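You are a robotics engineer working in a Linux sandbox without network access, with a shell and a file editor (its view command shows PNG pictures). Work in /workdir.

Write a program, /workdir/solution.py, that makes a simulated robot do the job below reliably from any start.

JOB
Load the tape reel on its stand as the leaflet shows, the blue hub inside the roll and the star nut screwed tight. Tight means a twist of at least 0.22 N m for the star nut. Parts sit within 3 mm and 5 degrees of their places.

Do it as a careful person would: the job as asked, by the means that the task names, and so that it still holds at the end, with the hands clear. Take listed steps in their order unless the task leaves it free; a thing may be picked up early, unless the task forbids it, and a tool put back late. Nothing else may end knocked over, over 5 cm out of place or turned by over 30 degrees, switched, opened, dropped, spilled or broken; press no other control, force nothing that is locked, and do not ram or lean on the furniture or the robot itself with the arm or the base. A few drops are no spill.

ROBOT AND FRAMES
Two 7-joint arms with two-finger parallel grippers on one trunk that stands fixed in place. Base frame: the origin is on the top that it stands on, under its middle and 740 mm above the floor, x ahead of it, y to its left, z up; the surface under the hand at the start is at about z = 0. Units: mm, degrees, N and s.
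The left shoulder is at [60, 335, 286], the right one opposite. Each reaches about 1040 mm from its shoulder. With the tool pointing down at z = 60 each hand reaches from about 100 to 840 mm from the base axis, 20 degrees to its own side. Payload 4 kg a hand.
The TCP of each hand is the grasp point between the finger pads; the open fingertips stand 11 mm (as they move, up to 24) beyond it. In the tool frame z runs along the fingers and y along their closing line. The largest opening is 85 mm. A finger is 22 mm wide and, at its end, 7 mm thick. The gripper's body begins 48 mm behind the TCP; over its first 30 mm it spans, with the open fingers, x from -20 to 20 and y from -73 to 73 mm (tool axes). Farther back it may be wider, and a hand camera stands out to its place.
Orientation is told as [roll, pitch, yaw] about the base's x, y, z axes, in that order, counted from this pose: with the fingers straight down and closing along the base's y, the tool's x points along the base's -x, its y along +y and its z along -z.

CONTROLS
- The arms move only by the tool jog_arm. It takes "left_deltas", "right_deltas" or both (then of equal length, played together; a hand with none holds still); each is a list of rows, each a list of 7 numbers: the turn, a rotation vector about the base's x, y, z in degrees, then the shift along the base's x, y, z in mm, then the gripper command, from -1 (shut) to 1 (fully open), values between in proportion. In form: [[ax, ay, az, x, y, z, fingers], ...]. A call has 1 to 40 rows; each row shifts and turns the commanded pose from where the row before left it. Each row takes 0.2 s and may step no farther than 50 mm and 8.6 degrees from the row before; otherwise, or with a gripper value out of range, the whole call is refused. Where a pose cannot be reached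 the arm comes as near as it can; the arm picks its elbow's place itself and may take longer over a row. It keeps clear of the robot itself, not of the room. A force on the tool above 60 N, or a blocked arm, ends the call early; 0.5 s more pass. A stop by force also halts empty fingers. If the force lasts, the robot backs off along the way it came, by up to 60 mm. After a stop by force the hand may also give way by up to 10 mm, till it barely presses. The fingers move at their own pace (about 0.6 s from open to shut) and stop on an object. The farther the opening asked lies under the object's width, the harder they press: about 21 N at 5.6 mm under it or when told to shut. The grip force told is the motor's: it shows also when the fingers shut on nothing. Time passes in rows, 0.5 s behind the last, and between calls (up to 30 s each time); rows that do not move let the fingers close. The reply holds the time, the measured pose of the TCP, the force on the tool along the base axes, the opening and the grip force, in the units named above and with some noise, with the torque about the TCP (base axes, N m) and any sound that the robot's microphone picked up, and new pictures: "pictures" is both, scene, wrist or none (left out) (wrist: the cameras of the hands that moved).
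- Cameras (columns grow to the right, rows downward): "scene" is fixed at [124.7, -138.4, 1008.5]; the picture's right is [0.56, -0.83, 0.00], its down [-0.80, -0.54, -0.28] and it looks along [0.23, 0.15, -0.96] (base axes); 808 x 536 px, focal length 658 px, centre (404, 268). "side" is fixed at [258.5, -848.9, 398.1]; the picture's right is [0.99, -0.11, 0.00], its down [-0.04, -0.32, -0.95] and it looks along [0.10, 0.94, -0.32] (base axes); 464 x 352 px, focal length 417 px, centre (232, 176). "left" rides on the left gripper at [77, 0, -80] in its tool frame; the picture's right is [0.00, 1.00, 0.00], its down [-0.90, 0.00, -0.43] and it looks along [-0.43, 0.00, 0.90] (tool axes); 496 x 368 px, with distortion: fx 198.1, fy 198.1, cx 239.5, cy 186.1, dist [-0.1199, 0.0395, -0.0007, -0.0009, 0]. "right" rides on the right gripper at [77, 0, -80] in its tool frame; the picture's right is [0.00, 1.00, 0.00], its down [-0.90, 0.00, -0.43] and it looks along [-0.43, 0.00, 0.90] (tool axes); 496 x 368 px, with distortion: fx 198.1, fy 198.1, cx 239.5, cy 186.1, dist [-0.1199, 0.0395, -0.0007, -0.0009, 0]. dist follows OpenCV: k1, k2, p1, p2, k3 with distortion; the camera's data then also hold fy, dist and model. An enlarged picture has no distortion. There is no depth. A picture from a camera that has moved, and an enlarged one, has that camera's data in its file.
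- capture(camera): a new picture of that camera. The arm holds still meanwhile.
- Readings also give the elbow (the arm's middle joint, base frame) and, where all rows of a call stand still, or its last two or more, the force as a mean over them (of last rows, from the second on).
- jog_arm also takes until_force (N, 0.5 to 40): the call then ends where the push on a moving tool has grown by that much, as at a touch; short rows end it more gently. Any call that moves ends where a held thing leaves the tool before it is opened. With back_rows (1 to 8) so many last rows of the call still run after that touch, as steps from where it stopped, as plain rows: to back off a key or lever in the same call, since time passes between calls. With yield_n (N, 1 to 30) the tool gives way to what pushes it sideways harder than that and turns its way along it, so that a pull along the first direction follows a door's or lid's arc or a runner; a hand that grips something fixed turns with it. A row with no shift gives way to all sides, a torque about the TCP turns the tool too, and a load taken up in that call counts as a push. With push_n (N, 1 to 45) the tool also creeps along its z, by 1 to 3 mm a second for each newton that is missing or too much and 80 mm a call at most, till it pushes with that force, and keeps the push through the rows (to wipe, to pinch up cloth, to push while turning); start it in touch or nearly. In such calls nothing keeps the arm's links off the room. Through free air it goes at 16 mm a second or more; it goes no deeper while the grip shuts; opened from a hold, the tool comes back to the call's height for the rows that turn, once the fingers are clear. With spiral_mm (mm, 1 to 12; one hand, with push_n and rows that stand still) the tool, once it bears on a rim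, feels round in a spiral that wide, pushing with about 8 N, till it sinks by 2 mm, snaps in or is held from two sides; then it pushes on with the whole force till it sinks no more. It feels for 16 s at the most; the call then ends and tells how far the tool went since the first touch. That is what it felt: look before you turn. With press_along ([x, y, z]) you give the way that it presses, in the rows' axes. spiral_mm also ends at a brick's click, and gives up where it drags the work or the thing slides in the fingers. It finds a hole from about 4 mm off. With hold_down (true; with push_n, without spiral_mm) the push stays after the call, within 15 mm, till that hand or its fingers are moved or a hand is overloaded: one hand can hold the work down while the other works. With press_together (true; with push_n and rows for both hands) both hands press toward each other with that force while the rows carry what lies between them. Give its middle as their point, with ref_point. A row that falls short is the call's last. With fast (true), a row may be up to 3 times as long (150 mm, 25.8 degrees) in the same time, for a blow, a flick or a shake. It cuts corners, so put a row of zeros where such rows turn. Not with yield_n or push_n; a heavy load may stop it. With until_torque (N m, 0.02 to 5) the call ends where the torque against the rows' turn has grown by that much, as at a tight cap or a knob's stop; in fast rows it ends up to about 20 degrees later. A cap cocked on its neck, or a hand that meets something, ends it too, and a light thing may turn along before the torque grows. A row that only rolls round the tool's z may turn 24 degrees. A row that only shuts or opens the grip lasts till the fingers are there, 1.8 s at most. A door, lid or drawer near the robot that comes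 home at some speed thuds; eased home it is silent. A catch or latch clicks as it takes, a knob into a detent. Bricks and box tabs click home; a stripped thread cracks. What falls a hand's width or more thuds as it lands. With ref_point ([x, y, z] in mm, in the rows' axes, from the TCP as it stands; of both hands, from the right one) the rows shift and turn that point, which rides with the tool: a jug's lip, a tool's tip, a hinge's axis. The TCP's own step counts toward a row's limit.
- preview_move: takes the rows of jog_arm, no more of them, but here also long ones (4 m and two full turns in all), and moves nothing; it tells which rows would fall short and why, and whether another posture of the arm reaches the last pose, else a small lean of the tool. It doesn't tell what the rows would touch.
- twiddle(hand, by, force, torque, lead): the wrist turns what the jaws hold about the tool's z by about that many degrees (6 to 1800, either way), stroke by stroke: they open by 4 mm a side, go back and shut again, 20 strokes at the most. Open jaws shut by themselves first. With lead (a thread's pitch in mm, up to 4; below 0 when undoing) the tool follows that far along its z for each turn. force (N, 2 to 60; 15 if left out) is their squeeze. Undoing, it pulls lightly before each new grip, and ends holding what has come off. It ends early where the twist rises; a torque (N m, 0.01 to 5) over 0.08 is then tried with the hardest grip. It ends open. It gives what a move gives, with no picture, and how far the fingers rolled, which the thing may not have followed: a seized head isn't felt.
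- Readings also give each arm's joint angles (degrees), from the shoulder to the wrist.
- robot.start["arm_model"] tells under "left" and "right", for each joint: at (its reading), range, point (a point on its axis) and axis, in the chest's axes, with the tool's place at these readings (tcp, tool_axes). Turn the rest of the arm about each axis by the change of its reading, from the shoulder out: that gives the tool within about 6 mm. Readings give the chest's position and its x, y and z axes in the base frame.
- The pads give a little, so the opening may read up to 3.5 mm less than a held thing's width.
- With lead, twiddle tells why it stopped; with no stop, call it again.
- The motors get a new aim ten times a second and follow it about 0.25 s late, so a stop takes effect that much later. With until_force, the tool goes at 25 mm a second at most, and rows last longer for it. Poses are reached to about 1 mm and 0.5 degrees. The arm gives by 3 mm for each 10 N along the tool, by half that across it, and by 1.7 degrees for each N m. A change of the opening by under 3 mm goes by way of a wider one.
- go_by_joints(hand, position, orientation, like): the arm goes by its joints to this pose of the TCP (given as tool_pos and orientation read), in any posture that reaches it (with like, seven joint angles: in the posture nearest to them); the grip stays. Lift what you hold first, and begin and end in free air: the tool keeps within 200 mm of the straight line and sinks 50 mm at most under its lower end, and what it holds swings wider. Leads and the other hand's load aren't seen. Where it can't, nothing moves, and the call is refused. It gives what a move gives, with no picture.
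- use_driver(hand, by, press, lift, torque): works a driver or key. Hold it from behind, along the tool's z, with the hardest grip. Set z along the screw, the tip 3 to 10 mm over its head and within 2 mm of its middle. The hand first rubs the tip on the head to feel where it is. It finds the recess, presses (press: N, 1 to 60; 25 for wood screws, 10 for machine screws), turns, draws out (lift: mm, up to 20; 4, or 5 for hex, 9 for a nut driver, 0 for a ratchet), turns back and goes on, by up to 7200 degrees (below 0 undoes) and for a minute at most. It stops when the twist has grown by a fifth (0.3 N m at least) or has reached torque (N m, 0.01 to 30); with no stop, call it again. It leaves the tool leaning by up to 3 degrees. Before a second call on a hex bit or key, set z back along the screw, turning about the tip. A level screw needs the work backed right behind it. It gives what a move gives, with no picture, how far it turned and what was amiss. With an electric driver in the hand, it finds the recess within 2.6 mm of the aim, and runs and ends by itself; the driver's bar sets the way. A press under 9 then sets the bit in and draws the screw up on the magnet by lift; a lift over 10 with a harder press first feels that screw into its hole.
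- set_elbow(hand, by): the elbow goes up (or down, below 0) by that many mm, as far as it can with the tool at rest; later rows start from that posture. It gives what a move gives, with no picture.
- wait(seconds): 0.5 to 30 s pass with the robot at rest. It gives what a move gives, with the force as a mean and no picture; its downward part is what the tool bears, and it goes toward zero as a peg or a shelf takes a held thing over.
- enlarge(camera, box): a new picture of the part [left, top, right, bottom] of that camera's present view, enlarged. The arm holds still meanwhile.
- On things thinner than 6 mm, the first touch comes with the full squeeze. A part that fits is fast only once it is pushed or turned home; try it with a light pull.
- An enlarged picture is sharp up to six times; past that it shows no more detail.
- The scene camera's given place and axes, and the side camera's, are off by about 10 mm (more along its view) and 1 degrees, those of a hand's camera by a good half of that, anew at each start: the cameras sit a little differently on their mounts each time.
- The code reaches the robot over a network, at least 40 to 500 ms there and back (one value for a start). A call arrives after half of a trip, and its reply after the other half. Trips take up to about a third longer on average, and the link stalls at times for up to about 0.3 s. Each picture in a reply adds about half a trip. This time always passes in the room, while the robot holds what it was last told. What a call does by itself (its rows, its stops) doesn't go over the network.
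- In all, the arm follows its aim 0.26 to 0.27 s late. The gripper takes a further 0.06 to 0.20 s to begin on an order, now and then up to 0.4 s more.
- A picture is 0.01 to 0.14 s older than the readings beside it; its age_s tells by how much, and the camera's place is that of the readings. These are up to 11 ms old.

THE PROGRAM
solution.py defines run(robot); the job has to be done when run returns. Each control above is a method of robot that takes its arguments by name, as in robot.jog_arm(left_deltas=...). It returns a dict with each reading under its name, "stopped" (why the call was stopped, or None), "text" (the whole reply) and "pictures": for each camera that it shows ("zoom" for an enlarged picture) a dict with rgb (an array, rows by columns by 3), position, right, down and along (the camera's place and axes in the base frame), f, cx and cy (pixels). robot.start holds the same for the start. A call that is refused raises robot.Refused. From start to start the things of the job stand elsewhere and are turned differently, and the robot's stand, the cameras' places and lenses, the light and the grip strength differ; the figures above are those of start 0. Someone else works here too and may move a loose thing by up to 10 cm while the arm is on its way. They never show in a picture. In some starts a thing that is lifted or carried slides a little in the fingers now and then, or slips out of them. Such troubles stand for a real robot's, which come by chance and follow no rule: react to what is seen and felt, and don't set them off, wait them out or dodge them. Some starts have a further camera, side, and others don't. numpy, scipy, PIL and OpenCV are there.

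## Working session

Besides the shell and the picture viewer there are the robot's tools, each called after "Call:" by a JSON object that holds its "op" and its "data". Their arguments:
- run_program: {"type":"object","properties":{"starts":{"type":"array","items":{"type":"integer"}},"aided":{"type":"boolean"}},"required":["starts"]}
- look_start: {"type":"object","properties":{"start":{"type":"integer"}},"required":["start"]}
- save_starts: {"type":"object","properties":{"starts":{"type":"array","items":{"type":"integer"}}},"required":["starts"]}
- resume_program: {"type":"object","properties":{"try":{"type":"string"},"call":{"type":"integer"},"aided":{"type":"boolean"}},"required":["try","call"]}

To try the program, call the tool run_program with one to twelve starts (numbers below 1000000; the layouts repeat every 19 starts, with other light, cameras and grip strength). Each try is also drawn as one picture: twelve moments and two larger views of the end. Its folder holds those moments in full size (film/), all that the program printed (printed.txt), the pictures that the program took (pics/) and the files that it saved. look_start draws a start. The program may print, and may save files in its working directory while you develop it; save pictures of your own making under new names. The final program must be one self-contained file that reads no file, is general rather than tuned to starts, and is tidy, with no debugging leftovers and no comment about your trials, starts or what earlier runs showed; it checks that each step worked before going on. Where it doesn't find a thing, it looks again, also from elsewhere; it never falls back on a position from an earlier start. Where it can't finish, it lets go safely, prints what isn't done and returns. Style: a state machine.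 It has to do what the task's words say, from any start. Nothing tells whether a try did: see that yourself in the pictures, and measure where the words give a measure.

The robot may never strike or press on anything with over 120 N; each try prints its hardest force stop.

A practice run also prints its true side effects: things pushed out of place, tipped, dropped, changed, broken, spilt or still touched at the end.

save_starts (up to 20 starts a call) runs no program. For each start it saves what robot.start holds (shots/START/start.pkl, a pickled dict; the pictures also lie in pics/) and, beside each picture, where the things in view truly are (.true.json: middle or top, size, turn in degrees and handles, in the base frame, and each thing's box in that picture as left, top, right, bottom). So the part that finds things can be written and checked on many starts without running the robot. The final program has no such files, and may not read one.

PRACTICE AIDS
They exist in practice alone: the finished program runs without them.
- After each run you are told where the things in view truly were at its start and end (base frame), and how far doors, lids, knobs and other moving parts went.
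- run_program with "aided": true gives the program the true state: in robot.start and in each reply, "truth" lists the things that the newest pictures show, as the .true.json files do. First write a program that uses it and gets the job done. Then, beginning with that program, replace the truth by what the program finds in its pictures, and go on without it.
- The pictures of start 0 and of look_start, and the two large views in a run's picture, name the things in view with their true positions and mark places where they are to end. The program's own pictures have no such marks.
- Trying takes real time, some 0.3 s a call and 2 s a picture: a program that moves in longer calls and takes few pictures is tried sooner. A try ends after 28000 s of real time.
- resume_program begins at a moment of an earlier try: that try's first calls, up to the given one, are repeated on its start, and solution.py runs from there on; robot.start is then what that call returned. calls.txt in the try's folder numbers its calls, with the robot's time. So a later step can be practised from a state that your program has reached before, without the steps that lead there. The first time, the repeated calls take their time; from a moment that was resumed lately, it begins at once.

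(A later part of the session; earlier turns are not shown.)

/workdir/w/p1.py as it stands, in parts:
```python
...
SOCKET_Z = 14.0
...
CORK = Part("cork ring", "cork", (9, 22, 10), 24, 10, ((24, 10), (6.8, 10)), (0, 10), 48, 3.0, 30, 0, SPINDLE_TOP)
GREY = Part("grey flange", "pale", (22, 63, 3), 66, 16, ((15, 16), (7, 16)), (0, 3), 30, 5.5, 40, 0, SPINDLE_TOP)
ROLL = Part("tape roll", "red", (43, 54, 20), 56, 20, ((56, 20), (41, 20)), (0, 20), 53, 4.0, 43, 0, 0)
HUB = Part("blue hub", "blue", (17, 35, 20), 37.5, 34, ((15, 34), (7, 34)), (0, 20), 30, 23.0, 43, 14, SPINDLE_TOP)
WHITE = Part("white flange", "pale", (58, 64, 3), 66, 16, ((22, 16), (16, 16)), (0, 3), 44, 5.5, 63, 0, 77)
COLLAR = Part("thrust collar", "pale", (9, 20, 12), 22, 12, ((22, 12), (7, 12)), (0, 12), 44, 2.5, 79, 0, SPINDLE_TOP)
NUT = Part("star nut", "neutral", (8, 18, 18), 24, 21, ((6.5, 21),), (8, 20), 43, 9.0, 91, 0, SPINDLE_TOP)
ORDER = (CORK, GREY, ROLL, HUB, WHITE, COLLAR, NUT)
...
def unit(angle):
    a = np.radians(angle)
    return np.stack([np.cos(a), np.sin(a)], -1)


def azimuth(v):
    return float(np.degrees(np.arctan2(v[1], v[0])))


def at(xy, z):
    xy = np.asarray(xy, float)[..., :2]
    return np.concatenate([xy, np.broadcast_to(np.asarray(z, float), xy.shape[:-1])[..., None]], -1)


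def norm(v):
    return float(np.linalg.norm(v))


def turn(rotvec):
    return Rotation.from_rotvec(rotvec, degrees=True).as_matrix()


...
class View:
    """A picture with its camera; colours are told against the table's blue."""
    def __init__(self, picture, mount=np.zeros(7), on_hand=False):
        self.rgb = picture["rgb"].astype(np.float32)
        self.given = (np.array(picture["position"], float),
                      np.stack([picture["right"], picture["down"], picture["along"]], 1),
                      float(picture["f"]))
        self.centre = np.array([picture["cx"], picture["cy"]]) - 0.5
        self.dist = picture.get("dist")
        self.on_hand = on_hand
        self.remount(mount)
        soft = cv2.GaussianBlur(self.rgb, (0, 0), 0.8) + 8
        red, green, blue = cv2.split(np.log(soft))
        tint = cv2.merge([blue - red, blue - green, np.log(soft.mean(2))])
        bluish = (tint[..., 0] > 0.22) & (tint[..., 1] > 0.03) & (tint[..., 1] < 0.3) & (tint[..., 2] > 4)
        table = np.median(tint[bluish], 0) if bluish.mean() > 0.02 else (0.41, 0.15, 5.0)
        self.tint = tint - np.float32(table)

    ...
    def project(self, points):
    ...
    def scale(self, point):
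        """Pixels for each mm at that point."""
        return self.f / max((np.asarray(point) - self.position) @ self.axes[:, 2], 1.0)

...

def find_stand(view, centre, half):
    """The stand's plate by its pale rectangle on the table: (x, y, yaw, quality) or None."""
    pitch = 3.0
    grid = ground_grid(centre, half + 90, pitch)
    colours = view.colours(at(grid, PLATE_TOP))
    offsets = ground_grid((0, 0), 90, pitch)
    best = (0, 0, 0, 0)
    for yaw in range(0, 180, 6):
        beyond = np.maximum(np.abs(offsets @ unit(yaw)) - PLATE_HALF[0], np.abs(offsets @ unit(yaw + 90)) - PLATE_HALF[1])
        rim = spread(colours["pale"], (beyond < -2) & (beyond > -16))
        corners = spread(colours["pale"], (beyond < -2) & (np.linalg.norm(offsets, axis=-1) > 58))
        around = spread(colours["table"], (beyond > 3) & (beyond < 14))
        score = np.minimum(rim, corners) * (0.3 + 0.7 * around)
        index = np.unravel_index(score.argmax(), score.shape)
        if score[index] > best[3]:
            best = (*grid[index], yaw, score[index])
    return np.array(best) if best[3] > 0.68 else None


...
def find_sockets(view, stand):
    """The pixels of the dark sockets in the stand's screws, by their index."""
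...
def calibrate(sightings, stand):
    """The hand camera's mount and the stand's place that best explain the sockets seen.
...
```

```bash
cd /workdir; cat > w/p2.py <<'E'


# ----------------------------------------------------------------------- motion

TOOL_DOWN = np.diag([-1.0, 1.0, -1.0])
UPPER_ARM, FOREARM, WRIST_TO_TCP = 420.8, 314.4, 309.5
SHUT, OPEN = 0.0, 85.0
PARK_Z, TRAVEL_Z, LOOK_Z = 390.0, 320.0, 140.0


class Trouble(Exception):
    """A step did not work out."""


def fingertips(gap):
    """How far the fingertips stand beyond the TCP at this opening."""
    return float(np.interp(gap, (0, 18, 30, 48, 60, 72, 85), (24, 24.3, 23.7, 21.5, 19, 15.6, 11)))


def tool_axes(yaw, lean=0.0, roll=0.0):
    return Rotation.from_euler("xyz", [roll, lean, yaw], degrees=True).as_matrix() @ TOOL_DOWN


class Arm:
    """One arm with its gripper and camera.

    The wrist can't turn through the yaw that puts the camera toward the shoulder, so yaws are
    kept between the arm's heading and the heading plus 360 degrees.
    """

    def __init__(self, robot, side):
        self.robot, self.side = robot, side
        self.sign = 1 if side == "left" else -1
        self.shoulder = np.array([60.0, 333.0 * self.sign, 286.0])
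        self.mount = np.zeros(7)
        self.spindle = None
        self.opening = OPEN
        self.read(robot.start, trust=1.0)
        self.lean = 0.0

    def read(self, reply, trust=0.3):
        """Take in the readings, and draw the believed commanded pose toward the measured one."""
        def get(name):
            return np.array(reply[f"{self.side}_{name}"], float)

        self.position, self.force, self.torque = get("tool_pos"), get("contact_force"), get("ft_torque")
        roll, pitch, yaw = get("orientation")
        self.axes = tool_axes(yaw, pitch, roll)
        self.gap, self.joints = float(get("finger_gap")), get("joint angles")
        self.stopped = reply.get("stopped")
        if trust == 1.0 or self.stopped:
            self.aim, self.aim_axes = self.position.copy(), self.axes.copy()
            self.yaw = self.facing(self.position, yaw)
        else:
            self.aim = self.aim + trust * (self.position - self.aim)
            slip = Rotation.from_matrix(self.axes @ self.aim_axes.T).as_rotvec(degrees=True)
            self.aim_axes = turn(trust * slip) @ self.aim_axes
        return reply

    def heading(self, xy):
        return azimuth(np.asarray(xy)[:2] - self.shoulder[:2])

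    def radius(self, xy):
        return norm(np.asarray(xy)[:2] - self.shoulder[:2])

    def facing(self, xy, yaw):
        """The same yaw, counted within the wrist's range at that place."""
        return self.heading(xy) + (yaw - self.heading(xy)) % 360

    def posture(self, position, yaw, lean=0.0):
        """Joint angles for a pose with the elbow straight over the line from shoulder to wrist."""
        wrist = position - WRIST_TO_TCP * tool_axes(yaw, lean)[:, 2] - self.shoulder
        span = norm(wrist)

        def angle(a, b, opposite):
            return np.degrees(np.arccos(np.clip((a * a + b * b - opposite ** 2) / (2 * a * b), -1, 1)))

        upper = np.degrees(np.arctan2(norm(wrist[:2]), wrist[2])) - angle(UPPER_ARM, span, FOREARM)
        elbow = 180 - angle(UPPER_ARM, FOREARM, span)
        heading = azimuth(wrist)
        return [-self.sign * heading, upper, 0.0, elbow, 0.0, 180 - upper - elbow - lean,
                self.sign * (180 - (yaw - heading) % 360)]

    def jog(self, rows, **options):
        rows = [[float(x) for x in row] + [self.opening / 42.5 - 1] for row in rows]
        return self.robot.jog_arm(**{f"{self.side}_deltas": rows}, **options)

    def move(self, position, yaw=None, lean=None, step=30.0, feel=None, **options):
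        """Go straight to a pose. With feel (N), stop at a touch and return True if there was one."""
        position = np.asarray(position, float)
        yaws = (self.yaw, self.yaw if yaw is None else yaw)
        leans = (self.lean, self.lean if lean is None else lean)
        swing = np.hypot(yaws[1] - yaws[0], leans[1] - leans[0])
        count = int(np.ceil(max(norm(position - self.aim) / step, swing / 7, 1)))
        shares = np.arange(1, count + 1) / count
        if step >= 10 and count >= 3:
            speeds = np.r_[0.3, 0.7, np.ones(count - 2), 0.7, 0.3]
            shares = np.cumsum(speeds) / speeds.sum()
        origin = self.aim.copy()
        if feel:
            options["until_force"] = feel
        for first in range(0, len(shares), 40):
            rows = []
            for share in shares[first:first + 40]:
                self.yaw, self.lean = np.interp(share, (0, 1), yaws), np.interp(share, (0, 1), leans)
                place, axes = origin + share * (position - origin), tool_axes(self.yaw, self.lean)
                rotvec = Rotation.from_matrix(axes @ self.aim_axes.T).as_rotvec(degrees=True)
                rows.append([*(rotvec * min(1, 8.5 / max(norm(rotvec), 1e-6))), *(place - self.aim)])
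                self.aim, self.aim_axes = place, turn(rows[-1][:3]) @ self.aim_axes
            self.reply = self.read(self.jog(rows, **options))
            if self.stopped:
                if feel:
                    return True
                raise Trouble(f"the {self.side} arm was stopped: {self.stopped}")
        if norm(self.position - position) > 10:
            self.read(self.reply, trust=1.0)
            raise Trouble(f"the {self.side} arm fell short of {position.round()}")
        return False

    def shift(self, dz, **options):
        return self.move(self.aim + (0, 0, dz), **options)

    def settle(self, position, across=0.6, height=0.9, **options):
        """Go to a place and correct until the measured pose is that close to it."""
        touched = self.move(position, **options)
        for _ in range(5):
            error = position - self.position
            if touched or (norm(error[:2]) < across and abs(error[2]) < height):
                break
            touched = self.move(self.aim + 0.75 * error, **options)
        return touched

    def swing_to(self, position, yaw):
        """Go through free air by the joints, which also sets the elbow upright."""
        position = np.asarray(position, float)
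        try:
            reply = self.robot.go_by_joints(hand=self.side, position=position.tolist(),
                                            orientation=[0.0, 0.0, float((yaw + 180) % 360 - 180)],
                                            like=[float(q) for q in self.posture(position, yaw)])
        except self.robot.Refused:
            self.move(position, self.facing(position, yaw), 0.0)
            return
        self.read(reply, trust=1.0)
        self.lean = 0.0
        if self.stopped or norm(self.position - position) > 10:
            raise Trouble(f"the {self.side} arm didn't get to {position.round()}")

    def grip(self, opening):
        self.opening = opening
        self.read(self.jog([[0] * 6]), trust=0.0)

    def mean_force(self, seconds=1.0):
        reply = self.read(self.robot.wait(seconds=seconds), trust=0.0)
        return np.array(reply[f"{self.side}_mean force"], float)

    def look(self):
        self.wide = View(self.robot.capture(camera=self.side)["pictures"][self.side], self.mount, True)
        return self.wide

    def look_closely(self, point, radius):
        """An enlarged picture of what lies within radius of a point."""
        pose = self.position - 80 * self.axes[:, 2] + 77 * self.axes[:, 0]
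        lens = dict(self.robot.start["pictures"][self.side], position=pose, right=self.axes @ (0, 1, 0),
                    down=self.axes @ (-0.902, 0, -0.432), along=self.axes @ (-0.432, 0, 0.902))
        view = View(lens, self.mount)
        size = np.array(view.rgb.shape[1::-1], float)
        half = np.clip(radius * view.scale(point) / size[1], 1 / 12, 0.49) * size
        middle = np.clip(view.project(point), half + 1, size - half - 1)
        box = [int(round(x)) for x in (*(middle - half), *(middle + half))]
        return View(self.robot.enlarge(camera=self.side, box=box)["pictures"]["zoom"], self.mount, True)
E
python3 - <<'E'
s=open('/workdir/w/p1.py').read()
s=s.replace('''def find_stand(view, centre, half):''','''def find_stand(view, centre, half, yaws=range(0, 180, 6)):''').replace("    for yaw in range(0, 180, 6):\n","    for yaw in yaws:\n")
s=s.replace('''        self.rgb = picture["rgb"].astype(np.float32)
''','''        self.picture = picture
        self.rgb = picture["rgb"].astype(np.float32)
''')
open('/workdir/w/p1.py','w').write(s)
E
cat > w/collect.py <<'E'

import pickle
np.set_printoptions(precision=2,suppress=True,linewidth=200)
KEY={CORK:'cork',GREY:'grey',ROLL:'roll',HUB:'hub',WHITE:'white',COLLAR:'collar',NUT:'nut'}
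def run(robot):
    arms=[Arm(robot,'left'),Arm(robot,'right')]
    D=dict(stand={},parts=[],truth=robot.start['truth'])
    T={t['name']:t for t in robot.start['truth']}
    st=max([s for s in (find_stand(View(robot.start['pictures'][c],on_hand=c!='scene'),np.array([450,50.]),300) for c in ('scene','left','right')) if s is not None],key=lambda s:s[3])
    def park(a):
        p=np.array([255,a.sign*max(320,a.sign*st[1]+265),PARK_Z]); a.swing_to(p,a.heading(p)+180)
    for a in arms:
        a.move(at(a.position,PARK_Z)); park(a)
    D['scene']=robot.capture(camera='scene')['pictures']['scene']
    D['parked']={a.side:a.look().picture for a in arms}
    for a in arms:
        mid=st[2]+90*round((a.heading(st)+180-st[2])/90)
        a.move(at(st,TRAVEL_Z),mid); S=[]
        for z,dy,lean,off in [(250,0,0,0),(LOOK_Z,-90,0,0),(LOOK_Z,0,0,0),(LOOK_Z,90,0,0),(200,0,20,-30),(170,90,-15,25)]:
            a.move(at(st[:2]+off*unit(mid+dy),z),mid+dy,lean)
            v=a.look_closely(at(st,SOCKET_Z),95)
            s=find_stand(v,st,45,[st[2]-3,st[2],st[2]+3]); 
            if s is None: print('no stand'); continue
            so=find_sockets(v,s); S.append((v,so)); 
            if z==250: st=s
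        a.move(at(st,200),mid,0)
        a.mount,st,mis=calibrate(S,st); print(a.side,a.mount,st,mis,[len(s) for v,s in S])
        D['stand'][a.side]=dict(views=[v.picture for v,s in S],st=st,mount=a.mount)
        for p in ORDER:
            t=[t for n,t in T.items() if KEY[p] in n][0]; c=np.array(t['centre'][:2])
            if min(arms,key=lambda b:b.radius(c)) is not a or not 255<a.radius(c)<700: continue
            try:
                for z,dy in ((LOOK_Z,0),(100,80)):
                    a.move(at(c,LOOK_Z),a.heading(c)+180+dy); a.move(at(c,z+(30 if norm(c-st[:2])<150 and z<130 else 0)))
                    v=a.look_closely(at(c,p.height/2),p.radius*1.15+8)
                    tr=[t for t in a.reply['truth']+robot.wait(seconds=.5)['truth'] if KEY[p] in t['name']]
                    D['parts'].append(dict(name=p.name,side=a.side,pic=v.picture,truth=tr[-1] if tr else t))
                a.move(at(c,LOOK_Z))
            except Trouble as e: print(p.name,e)
            a.move(at(st,LOOK_Z+20),mid)
        print(a.joints)
        a.move(at(st,TRAVEL_Z),mid); park(a)
    pickle.dump(D,open('data.pkl','wb'))
E
cat w/p1.py w/p2.py w/collect.py > solution.py
```

```text
(no output)
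```

Call:
{"op": "run_program", "data": {"starts": [0,2,8,18], "aided": true}}

```text
start 0: the program ran to its end; ended at 189 s after 99 calls; force stops 0; side effects: none; picture: runs/012_start0/film.png
truly, at the start (base frame, mm): cork brake ring middle [434.0, 265.0, 5.0], turned 2.0 degrees; grey flange middle [141.0, 116.0, 8.0], turned 73.0 degrees; fresh tape roll middle [445.0, 114.0, 10.0], turned 163.0 degrees; blue core hub middle [428.0, -29.0, 17.0], turned -91.0 degrees; white flange middle [331.0, -289.0, 8.0], turned -20.0 degrees; thrust collar middle [220.0, -46.0, 6.0], turned 100.0 degrees; star nut middle [485.0, -113.0, 11.0], turned -89.0 degrees; leaflet middle [658.0, -108.0, 133.0], turned -87.0 degrees
truly, at the end (base frame, mm): cork brake ring middle [434.0, 265.0, 5.0], turned 2.0 degrees; grey flange middle [141.0, 116.0, 8.0], turned 73.0 degrees; fresh tape roll middle [445.0, 114.0, 10.0], turned 163.0 degrees; blue core hub middle [428.0, -29.0, 17.0], turned -91.0 degrees; white flange middle [331.0, -289.0, 8.0], turned -20.0 degrees; thrust collar middle [220.0, -46.0, 6.0], turned 100.0 degrees; star nut middle [485.0, -113.0, 11.0], turned -89.0 degrees
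left [-3.66 -1.09 -2.14 -0.99  0.48  0.18 -0.57] [ 332.17 -109.26   89.92] 0.5921449119515496 [4, 4, 4, 4, 4, 4]
[ 41.8  38.9 -28.   83.7  19.6  62.3  16.4]
right [ 0.41 -2.75  3.74  0.19  0.25  0.01 -0.11] [ 332.13 -109.61   89.89] 0.39500676912733024 [4, 4, 4, 4, 4, 4]
[  9.6  21.5 -37.7 116.1  17.8  47.7 -57.7]

start 2: the program ran to its end; ended at 197 s after 99 calls; force stops 0; side effects: none; picture: runs/012_start2/film.png
truly, at the start (base frame, mm): cork brake ring middle [311.0, -79.0, 5.0], turned -166.0 degrees; grey flange middle [165.0, -100.0, 8.0], turned 161.0 degrees; fresh tape roll middle [234.0, 86.0, 10.0], turned 157.0 degrees; blue core hub middle [694.0, 108.0, 17.0], turned 117.0 degrees; white flange middle [813.0, -134.0, 8.0], turned 177.0 degrees; thrust collar middle [634.0, -31.0, 6.0], turned -51.0 degrees; star nut middle [410.0, 76.0, 11.0], turned 49.0 degrees; leaflet middle [455.0, 311.0, 133.0], turned 5.0 degrees
truly, at the end (base frame, mm): cork brake ring middle [311.0, -79.0, 5.0], turned -166.0 degrees; grey flange middle [165.0, -100.0, 8.0], turned 161.0 degrees; fresh tape roll middle [234.0, 86.0, 10.0], turned 157.0 degrees; blue core hub middle [694.0, 108.0, 17.0], turned 117.0 degrees; white flange middle [813.0, -134.0, 8.0], turned 177.0 degrees; thrust collar middle [634.0, -31.0, 6.0], turned -51.0 degrees; star nut middle [410.0, 76.0, 11.0], turned 49.0 degrees; leaflet middle [455.0, 311.0, 133.0], turned 5.0 degrees
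left [-0.71 -4.64 -4.18 -0.22 -0.07 -0.52 -0.53] [460.25 -17.1    0.13] 0.6297013134682306 [4, 4, 4, 4, 4, 4]
[ 29.3  39.2 -20.4  80.9  14.6  62.7 -52.2]
right [-1.16  4.08 -0.62  0.11  0.28 -0.74  1.02] [460.07 -16.99   0.03] 0.7927178939799318 [4, 4, 4, 4, 4, 4]
[ 29.6  35.4 -13.6  86.6   9.2  58.8 -45.2]

start 8: the program ran to its end; ended at 230 s after 99 calls; force stops 0; side effects: none; picture: runs/012_start8/film.png
truly, at the start (base frame, mm): cork brake ring middle [440.0, 92.0, 5.0], turned 147.0 degrees; grey flange middle [446.0, 424.0, 8.0], turned 107.0 degrees; fresh tape roll middle [217.0, 242.0, 10.0], turned 35.0 degrees; blue core hub middle [156.0, 92.0, 17.0], turned -10.0 degrees; white flange middle [477.0, -276.0, 8.0], turned 40.0 degrees; thrust collar middle [153.0, 0.0, 6.0], turned 147.0 degrees; star nut middle [371.0, 211.0, 11.0], turned -102.0 degrees; leaflet middle [660.0, 61.0, 133.0], turned -93.0 degrees
truly, at the end (base frame, mm): cork brake ring middle [440.0, 92.0, 5.0], turned 147.0 degrees; grey flange middle [446.0, 424.0, 8.0], turned 107.0 degrees; fresh tape roll middle [217.0, 242.0, 10.0], turned 35.0 degrees; blue core hub middle [156.0, 92.0, 17.0], turned -10.0 degrees; white flange middle [477.0, -276.0, 8.0], turned 40.0 degrees; thrust collar middle [153.0, 0.0, 6.0], turned 147.0 degrees; star nut middle [371.0, 211.0, 11.0], turned -102.0 degrees
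left [ 4.21 -5.25  4.54 -0.4   0.    0.11 -0.1 ] [332.37  90.3   90.02] 0.5224055666734324 [4, 4, 4, 4, 4, 4]
[ 32.1  19.2 -12.  114.5   5.9  46.8 -47.4]
right [ 2.69 -7.29 -2.95 -0.26 -0.22 -0.69 -2.12] [332.17  90.64  89.92] 0.40607172742928566 [4, 4, 4, 4, 4, 4]
[ 38.9  37.7 -29.9  87.   20.3  60.9  16.1]

start 18: the program ran to its end; ended at 172 s after 89 calls; force stops 0; side effects: none; picture: runs/012_start18/film.png
truly, at the start (base frame, mm): cork brake ring middle [567.0, 118.0, 5.0], turned 15.0 degrees; grey flange middle [887.0, 31.0, 8.0], turned 118.0 degrees; fresh tape roll middle [600.0, -91.0, 10.0], turned 178.0 degrees; blue core hub middle [696.0, 27.0, 17.0], turned 171.0 degrees; white flange middle [245.0, 64.0, 8.0], turned -38.0 degrees; thrust collar middle [320.0, -105.0, 6.0], turned 115.0 degrees; star nut middle [475.0, 197.0, 11.0], turned -25.0 degrees; leaflet middle [453.0, -281.0, 133.0], turned -179.0 degrees
truly, at the end (base frame, mm): cork brake ring middle [567.0, 118.0, 5.0], turned 15.0 degrees; grey flange middle [887.0, 31.0, 8.0], turned 118.0 degrees; fresh tape roll middle [600.0, -91.0, 10.0], turned 178.0 degrees; blue core hub middle [696.0, 27.0, 17.0], turned 171.0 degrees; white flange middle [245.0, 64.0, 8.0], turned -38.0 degrees; thrust collar middle [320.0, -105.0, 6.0], turned 115.0 degrees; star nut middle [475.0, 197.0, 11.0], turned -25.0 degrees; leaflet middle [453.0, -281.0, 133.0], turned -179.0 degrees
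left [-1.44 -7.59 -2.27  0.28  0.43 -0.36  0.74] [539.61  17.55   0.06] 0.8896402312823348 [4, 4, 4, 4, 4, 4]
[ 27.3  43.4 -11.1  70.6   8.3  66.9 -38.9]
right [ 3.51  2.08 -0.92 -0.3   0.    0.22 -0.33] [539.58  17.29  -0.15] 0.7824009772459447 [4, 4, 4, 4, 4, 4]
[ 29.4  46.1 -13.   65.8   9.9  69.2 -42.2]
```

```bash
cd /workdir; ls; ls w runs; cat w/p1.py
```

```text
pics
runs
shots
solution.py
start0
w
runs:
002_start0
003_start0
004_start0
005_start0
006_start0
007_start0
008_start0
009_start0
010_start0
011_start0
012_start0
012_start18
012_start2
012_start8

w:
a.py
b.py
c.py
collect.py
d.py
e.py
leaf.png
lib0.py
m0.png
m1.png
m2.png
m3.png
m4.png
p1.py
p2.py
side.png
t.png
"""Load the tape reel on its stand and tighten the star nut.

Lengths are in mm, angles in degrees and forces in N, all in the base frame.
"""
from dataclasses import dataclass

import cv2
import numpy as np
from scipy.optimize import least_squares
from scipy.spatial.transform import Rotation

# --------------------------------------------------------------------- the work

PLATE_HALF = (60.0, 45.0)      # half length and half width of the stand's plate
PLATE_TOP = 12.0
SOCKET_HALF = (50.0, 35.0)     # the sockets of its four screws
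SOCKET_Z = 14.0
SPINDLE_TOP = 100.5
THREAD_PITCH = 1.75


@dataclass(frozen=True)
class Part:
    name: str
    colour: str
    face: tuple        # inner radius, outer radius and height of its main face
    radius: float
    height: float
    rims: tuple        # (radius, height) of the circles on its upper side
    wall: tuple        # foot and top of its outer wall
    width: float       # opening of the fingers that hold it
    tip: float         # height of the fingertips over its underside
    seat: float        # height of its underside on the stand
    bore: float        # height over its underside at which it meets its guide
    guide: float       # top of what guides it


CORK = Part("cork ring", "cork", (9, 22, 10), 24, 10, ((24, 10), (6.8, 10)), (0, 10), 48, 3.0, 30, 0, SPINDLE_TOP)
GREY = Part("grey flange", "pale", (22, 63, 3), 66, 16, ((15, 16), (7, 16)), (0, 3), 30, 5.5, 40, 0, SPINDLE_TOP)
ROLL = Part("tape roll", "red", (43, 54, 20), 56, 20, ((56, 20), (41, 20)), (0, 20), 53, 4.0, 43, 0, 0)
HUB = Part("blue hub", "blue", (17, 35, 20), 37.5, 34, ((15, 34), (7, 34)), (0, 20), 30, 23.0, 43, 14, SPINDLE_TOP)
WHITE = Part("white flange", "pale", (58, 64, 3), 66, 16, ((22, 16), (16, 16)), (0, 3), 44, 5.5, 63, 0, 77)
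COLLAR = Part("thrust collar", "pale", (9, 20, 12), 22, 12, ((22, 12), (7, 12)), (0, 12), 44, 2.5, 79, 0, SPINDLE_TOP)
NUT = Part("star nut", "neutral", (8, 18, 18), 24, 21, ((6.5, 21),), (8, 20), 43, 9.0, 91, 0, SPINDLE_TOP)
ORDER = (CORK, GREY, ROLL, HUB, WHITE, COLLAR, NUT)
LOBE_CIRCLE, LOBE_RADIUS = 17.5, 6.5
WINDOW_CIRCLE, WINDOW_RADIUS = 45.0, 11.0


def unit(angle):
    a = np.radians(angle)
    return np.stack([np.cos(a), np.sin(a)], -1)


def azimuth(v):
    return float(np.degrees(np.arctan2(v[1], v[0])))


def at(xy, z):
    xy = np.asarray(xy, float)[..., :2]
    return np.concatenate([xy, np.broadcast_to(np.asarray(z, float), xy.shape[:-1])[..., None]], -1)


def norm(v):
    return float(np.linalg.norm(v))


def turn(rotvec):
    return Rotation.from_rotvec(rotvec, degrees=True).as_matrix()


# ----------------------------------------------------------------------- vision

class View:
    """A picture with its camera; colours are told against the table's blue."""

    def __init__(self, picture, mount=np.zeros(7), on_hand=False):
        self.picture = picture
        self.rgb = picture["rgb"].astype(np.float32)
        self.given = (np.array(picture["position"], float),
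                      np.stack([picture["right"], picture["down"], picture["along"]], 1),
                      float(picture["f"]))
        self.centre = np.array([picture["cx"], picture["cy"]]) - 0.5
        self.dist = picture.get("dist")
        self.on_hand = on_hand
        self.remount(mount)
        soft = cv2.GaussianBlur(self.rgb, (0, 0), 0.8) + 8
        red, green, blue = cv2.split(np.log(soft))
        tint = cv2.merge([blue - red, blue - green, np.log(soft.mean(2))])
        bluish = (tint[..., 0] > 0.22) & (tint[..., 1] > 0.03) & (tint[..., 1] < 0.3) & (tint[..., 2] > 4)
        table = np.median(tint[bluish], 0) if bluish.mean() > 0.02 else (0.41, 0.15, 5.0)
        self.tint = tint - np.float32(table)

    def remount(self, mount):
        """Correct the given camera by a shift, a turn and a scale of its focal length."""
        position, axes, f = self.given
        self.position = position + axes @ mount[:3]
        self.axes = axes @ turn(mount[3:6])
        self.f = f * (1 + mount[6] / 100)

    def slopes(self, points):
        local = (np.asarray(points, float) - self.position) @ self.axes
        return local[..., :2] / np.maximum(local[..., 2:], 1e-3)

    def project(self, points):
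        s = np.clip(self.slopes(points), -3, 3)
        if self.dist is not None:
            k1, k2, p1, p2, k3 = self.dist
            x, y = s[..., 0], s[..., 1]
            r2 = x * x + y * y
            gain = 1 + r2 * (k1 + r2 * (k2 + r2 * k3))
            s = np.stack([x * gain + 2 * p1 * x * y + p2 * (r2 + 2 * x * x),
                          y * gain + 2 * p2 * x * y + p1 * (r2 + 2 * y * y)], -1)
        return self.centre + self.f * s

    def shows(self, points, fingers=True):
        """Which points lie in the picture, and not behind the hand's open fingers."""
        pixels = self.project(points)
        size = np.array(self.rgb.shape[1::-1])
        inside = np.all((pixels > 1) & (pixels < size - 2), -1)
        if self.on_hand and fingers:
            s = self.slopes(points)
            inside &= ~((s[..., 1] > 0.13) & (np.abs(s[..., 0]) > 0.32)) & (s[..., 1] < 0.65)
        return inside

    def scale(self, point):
        """Pixels for each mm at that point."""
        return self.f / max((np.asarray(point) - self.position) @ self.axes[:, 2], 1.0)

    def sample(self, image, pixels):
        pixels = pixels.astype(np.float32)
        return cv2.remap(image, pixels[..., 0], pixels[..., 1], cv2.INTER_LINEAR, borderMode=cv2.BORDER_REPLICATE)

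    def colours(self, points):
        """For each colour class, which of the points (a 2-D array of them) show it."""
        u, v, light = np.moveaxis(self.sample(self.tint, self.project(points)), -1, 0)
        neutral = (u < -0.21) & (u > -0.72) & (v > -0.36) & (v < 0.02)
        classes = {"table": (u >= -0.21) & (v < 0.12) & (v > -0.13) & (light > -0.75),
                   "blue": (u > -0.05) & (v >= 0.12),
                   "red": (u <= -0.65) & (v > -0.24),
                   "cork": (u <= -0.72) & (v <= -0.3),
                   "neutral": neutral | ((light < -0.75) & (u < 0) & (u > -0.72)),
                   "pale": neutral & (light > -0.45)}
        seen = self.shows(points)
        return {name: (mask & seen).astype(np.float32) for name, mask in classes.items()}


def ground_grid(centre, half, pitch):
    steps = np.arange(-half, half + pitch / 2, pitch)
    return np.stack(np.meshgrid(centre[0] + steps, centre[1] + steps, indexing="ij"), -1)


def spread(image, kernel):
    """The mean of an image under a kernel, at every place."""
    return cv2.filter2D(image, -1, (kernel / kernel.sum()).astype(np.float32), borderType=cv2.BORDER_CONSTANT)


def ring_mean(image, inner, outer, pitch):
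    r = np.linalg.norm(ground_grid((0, 0), np.ceil(outer / pitch) * pitch, pitch), axis=-1)
    return spread(image, (r >= inner) & (r <= outer))


def ring(centre, radius, z, count=72):
    return at(np.asarray(centre)[:2] + radius * unit(np.arange(count) * 360 / count), z)


def sixfold(values):
    """Strength and angle of the pattern that repeats six times round a ring of values."""
    wave = np.fft.rfft(values)[6] * 2 / len(values)
    return abs(wave), -np.degrees(np.angle(wave)) / 6


def outline(part, pose, eye):
    """Points on a part's visible edges, their tangents, and which lie on its silhouette.

    pose is [x, y, z, tilt about x, tilt about y, yaw] of the middle of its underside.
    """
    rot = turn([pose[3], pose[4], 0]) @ turn([0, 0, pose[5]])
    eye = rot.T @ (eye - pose[:3])
    pieces = []

    def arc(centre, radius, angles, z=None):
        out = unit(angles)
        xy = np.asarray(centre) + radius * out
        silhouette = z is None
        if silhouette:
            z = np.where(np.sum((eye[:2] - xy) * out, 1) > 0, *part.wall)
        pieces.append(np.c_[at(xy, z), -out[:, 1], out[:, 0], np.zeros(len(xy)), np.full(len(xy), silhouette)])

    for radius, z in part.rims:
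        arc((0, 0), radius, np.arange(0, 360, 6.0 if radius > 10 else 9.0), z)
    if part is NUT:
        for lobe in range(0, 360, 60):
            arc(LOBE_CIRCLE * unit(lobe), LOBE_RADIUS, lobe + np.arange(-60, 61, 10.0))
    elif part in (GREY, HUB, WHITE):
        arc((0, 0), part.radius, np.arange(0, 360, 4.0))
    if part is WHITE:
        for window in range(0, 360, 60):
            arc(WINDOW_CIRCLE * unit(window), WINDOW_RADIUS, np.arange(0, 360, 20.0), part.wall[1])
    local = np.vstack(pieces)
    return local[:, :3], local[:, 3:6], local[:, 6] > 0


def placed(points, pose):
    return points @ (turn([pose[3], pose[4], 0]) @ turn([0, 0, pose[5]])).T + pose[:3]


def find_edges(view, points, tangents, silhouette, reach):
    """The strongest edge within reach (mm) across each point: its pixel, normal and validity."""
    pixels = view.project(points)
    along = view.project(points + 0.1 * tangents) - pixels
    along /= np.linalg.norm(along, axis=1, keepdims=True) + 1e-9
    normals = along[:, ::-1] * (1, -1)
    span = max(reach * view.scale(points.mean(0)), 2.0)
    steps = np.linspace(-span - 1, span + 1, 2 * int(2 * span + 2) + 1)
    line = pixels[:, None] + steps[None, :, None] * normals[:, None]
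    profile = sum(view.sample(view.tint, line + side * along[:, None]) for side in (-1.5, 0, 1.5)) / 3
    change = profile[:, 2:] - profile[:, :-2]
    weights = np.where(silhouette[:, None], (1.0, 1.0, 0.5), (0.7, 0.7, 1.0))
    strength = np.linalg.norm(change * weights[:, None], axis=2)
    steps = steps[1:-1]
    left, mid, right = strength[:, :-2], strength[:, 1:-1], strength[:, 2:]
    peaks = np.where((mid >= left) & (mid > right), mid, 0) * np.exp(-0.5 * (steps[1:-1] / span) ** 2)
    rows, best = np.arange(len(points)), peaks.argmax(1)
    a, b, c = left[rows, best], mid[rows, best], right[rows, best]
    shift = steps[best + 1] + (steps[1] - steps[0]) * np.clip(0.5 * (a - c) / (a - 2 * b + c - 1e-9), -1, 1)
    return pixels + shift[:, None] * normals, normals, peaks[rows, best] > 0.012


def fit_outline(view, part, pose, slack, reaches, hidden=None):
    """Move a part's outline onto the picture's edges.

    slack tells how far each number of the pose may stray (0: not at all).
    Returns the pose and the share of the outline that lies on an edge.
    """
    start, pose, slack = np.array(pose, float), np.array(pose, float), np.array(slack, float)
    free = slack > 0
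    share = 0.0
    for reach in reaches:
        local, tangents, silhouette = outline(part, pose, view.position)
        points = placed(local, pose)
        scale = view.scale(points.mean(0))
        seen = view.shows(points, fingers=hidden is None)
        if hidden is not None:
            seen &= ~hidden(points)
        pixels, normals, found = find_edges(view, points, placed(tangents, pose) - pose[:3], silhouette, reach)
        use = seen & found
        if use.sum() < 15:
            return start, 0.0

        def misfit(values):
            pose[free] = values
            gaps = np.sum((view.project(placed(local[use], pose)) - pixels[use]) * normals[use], 1)
            return np.r_[gaps / scale, 0.3 * (values - start[free]) / slack[free]]

        result = least_squares(misfit, pose[free], loss="cauchy", f_scale=max(reach / 4, 0.5 / scale), max_nfev=15)
        gaps = misfit(result.x)[:use.sum()]
        share = np.sum(np.abs(gaps) < max(0.7, 0.8 / scale)) / max(seen.sum(), 0.6 * len(seen))
    return pose, float(share)


def find_part(view, part, centre, half):
    """The best match for a part that lies on the table near centre: (pose, quality) or None."""
    inner, outer, z = part.face
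    pitch = 2.0 if half > 200 else 1.0
    grid = ground_grid(centre, half + part.radius + 20, pitch)
    colours = view.colours(at(grid, z))
    own, table = colours[part.colour], colours["table"]
    fill = ring_mean(own, inner, outer, pitch)
    around = ring_mean(table, part.radius + 5, part.radius + 16, pitch)
    score = fill + 0.3 * around - 0.5 * ring_mean(own, part.radius + 2, part.radius + 9, pitch)
    valid = (fill > 0.6) & (around > 0.35) & (np.abs(grid - centre[:2]).max(-1) <= half)
    if part in (GREY, WHITE):
        windows = ring_mean(table, WINDOW_CIRCLE - 6, WINDOW_CIRCLE + 6, pitch)
        valid &= (windows < 0.12) if part is GREY else (windows > 0.2) & (windows < 0.6)
    score[~valid] = 0
    matches = []
    for _ in range(4):
        index = np.unravel_index(score.argmax(), score.shape)
        if score[index] < 0.6:
            break
        pose, share = refine_part(view, part, grid[index])
        if share > 0.55:
            matches.append((pose, share * score[index] / 1.3))
        score[np.linalg.norm(grid - grid[index], axis=-1) < part.radius + 10] = 0
    return max(matches, key=lambda match: match[1], default=None)


def refine_part(view, part, xy, z=0.0):
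    """Fit a level part that lies near xy; the share is 0 if it is another part."""
    pose = np.array([xy[0], xy[1], z, 0, 0, 0.0])
    slack = [30, 30, 0, 0, 0, 30 if part in (NUT, WHITE) else 0]
    if part is WHITE:
        pose[5] = sixfold(view.sample(view.tint, view.project(ring(xy, WINDOW_CIRCLE, z + 3)[None]))[0, :, 0])[1]
    if part is NUT:
        pose[5] = sixfold(view.colours(ring(xy, 22, z + 15)[None])["neutral"][0])[1]
    pose, share = fit_outline(view, part, pose, slack, (5, 3, 1.5, 1.2))
    if part in (NUT, COLLAR):
        face = np.stack([ring(pose, r, z + part.face[2]) for r in (12, 16, 19)])
        light = view.sample(view.tint, view.project(face))[..., 2]
        if (np.percentile(light, 8) < -0.38) != (part is NUT):
            share = 0.0
    return pose, share


def find_stand(view, centre, half, yaws=range(0, 180, 6)):
    """The stand's plate by its pale rectangle on the table: (x, y, yaw, quality) or None."""
    pitch = 3.0
    grid = ground_grid(centre, half + 90, pitch)
    colours = view.colours(at(grid, PLATE_TOP))
    offsets = ground_grid((0, 0), 90, pitch)
    best = (0, 0, 0, 0)
    for yaw in yaws:
        beyond = np.maximum(np.abs(offsets @ unit(yaw)) - PLATE_HALF[0], np.abs(offsets @ unit(yaw + 90)) - PLATE_HALF[1])
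        rim = spread(colours["pale"], (beyond < -2) & (beyond > -16))
        corners = spread(colours["pale"], (beyond < -2) & (np.linalg.norm(offsets, axis=-1) > 58))
        around = spread(colours["table"], (beyond > 3) & (beyond < 14))
        score = np.minimum(rim, corners) * (0.3 + 0.7 * around)
        index = np.unravel_index(score.argmax(), score.shape)
        if score[index] > best[3]:
            best = (*grid[index], yaw, score[index])
    return np.array(best) if best[3] > 0.68 else None


def socket_points(stand):
    signs = np.array([(1, 1), (1, -1), (-1, -1), (-1, 1)]) * SOCKET_HALF
    return at(stand[:2] + signs[:, :1] * unit(stand[2]) + signs[:, 1:] * unit(stand[2] + 90), SOCKET_Z)


def find_sockets(view, stand):
    """The pixels of the dark sockets in the stand's screws, by their index."""
    found = {}
    pitch = 0.25
    for index, point in enumerate(socket_points(stand)):
        if not view.shows(point):
            continue
        grid = at(ground_grid(point, 13, pitch), SOCKET_Z)
        light = view.sample(view.tint, view.project(grid))[..., 2]
        depth = ring_mean(light, 2.8, 4.0, pitch) - ring_mean(light, 0, 2.0, pitch)
        depth[np.linalg.norm(grid - point, axis=-1) > 7.5] = 0
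        if depth.max() < 0.2:
            continue
        middle = grid[np.unravel_index(depth.argmax(), depth.shape)]
        for _ in range(3):
            r = np.linalg.norm(grid - middle, axis=-1)
            level = np.exp(light)
            floor, head = np.median(level[r < 1.2]), np.percentile(level[(r > 2.8) & (r < 3.8)], 30)
            weight = np.clip((head - level) / max(head - floor, 1e-3) - 0.3, 0, 0.4) * (r < 3.3) + 1e-9
            middle = np.tensordot(weight, grid, 2) / weight.sum()
        found[index] = view.project(middle)
    return found


def calibrate(sightings, stand):
    """The hand camera's mount and the stand's place that best explain the sockets seen.

    Returns them with the typical misfit in mm.
    """
    spreads = np.array([6, 6, 6, 0.7, 0.7, 0.7, 0.3])

    def misfit(values):
        points = socket_points(values[7:])
        gaps = []
        for view, sockets in sightings:
            view.remount(values[:7])
            gaps += [(view.project(points[i]) - pixel) / view.scale(points[i]) for i, pixel in sockets.items()]
        return np.r_[np.ravel(gaps), 0.08 * values[:7] / spreads]

    result = least_squares(misfit, np.r_[np.zeros(7), stand[:3]])
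    result = least_squares(misfit, result.x, loss="cauchy", f_scale=0.25)
    return result.x[:7], result.x[7:], float(np.percentile(np.abs(misfit(result.x)[:-7]), 80))
```

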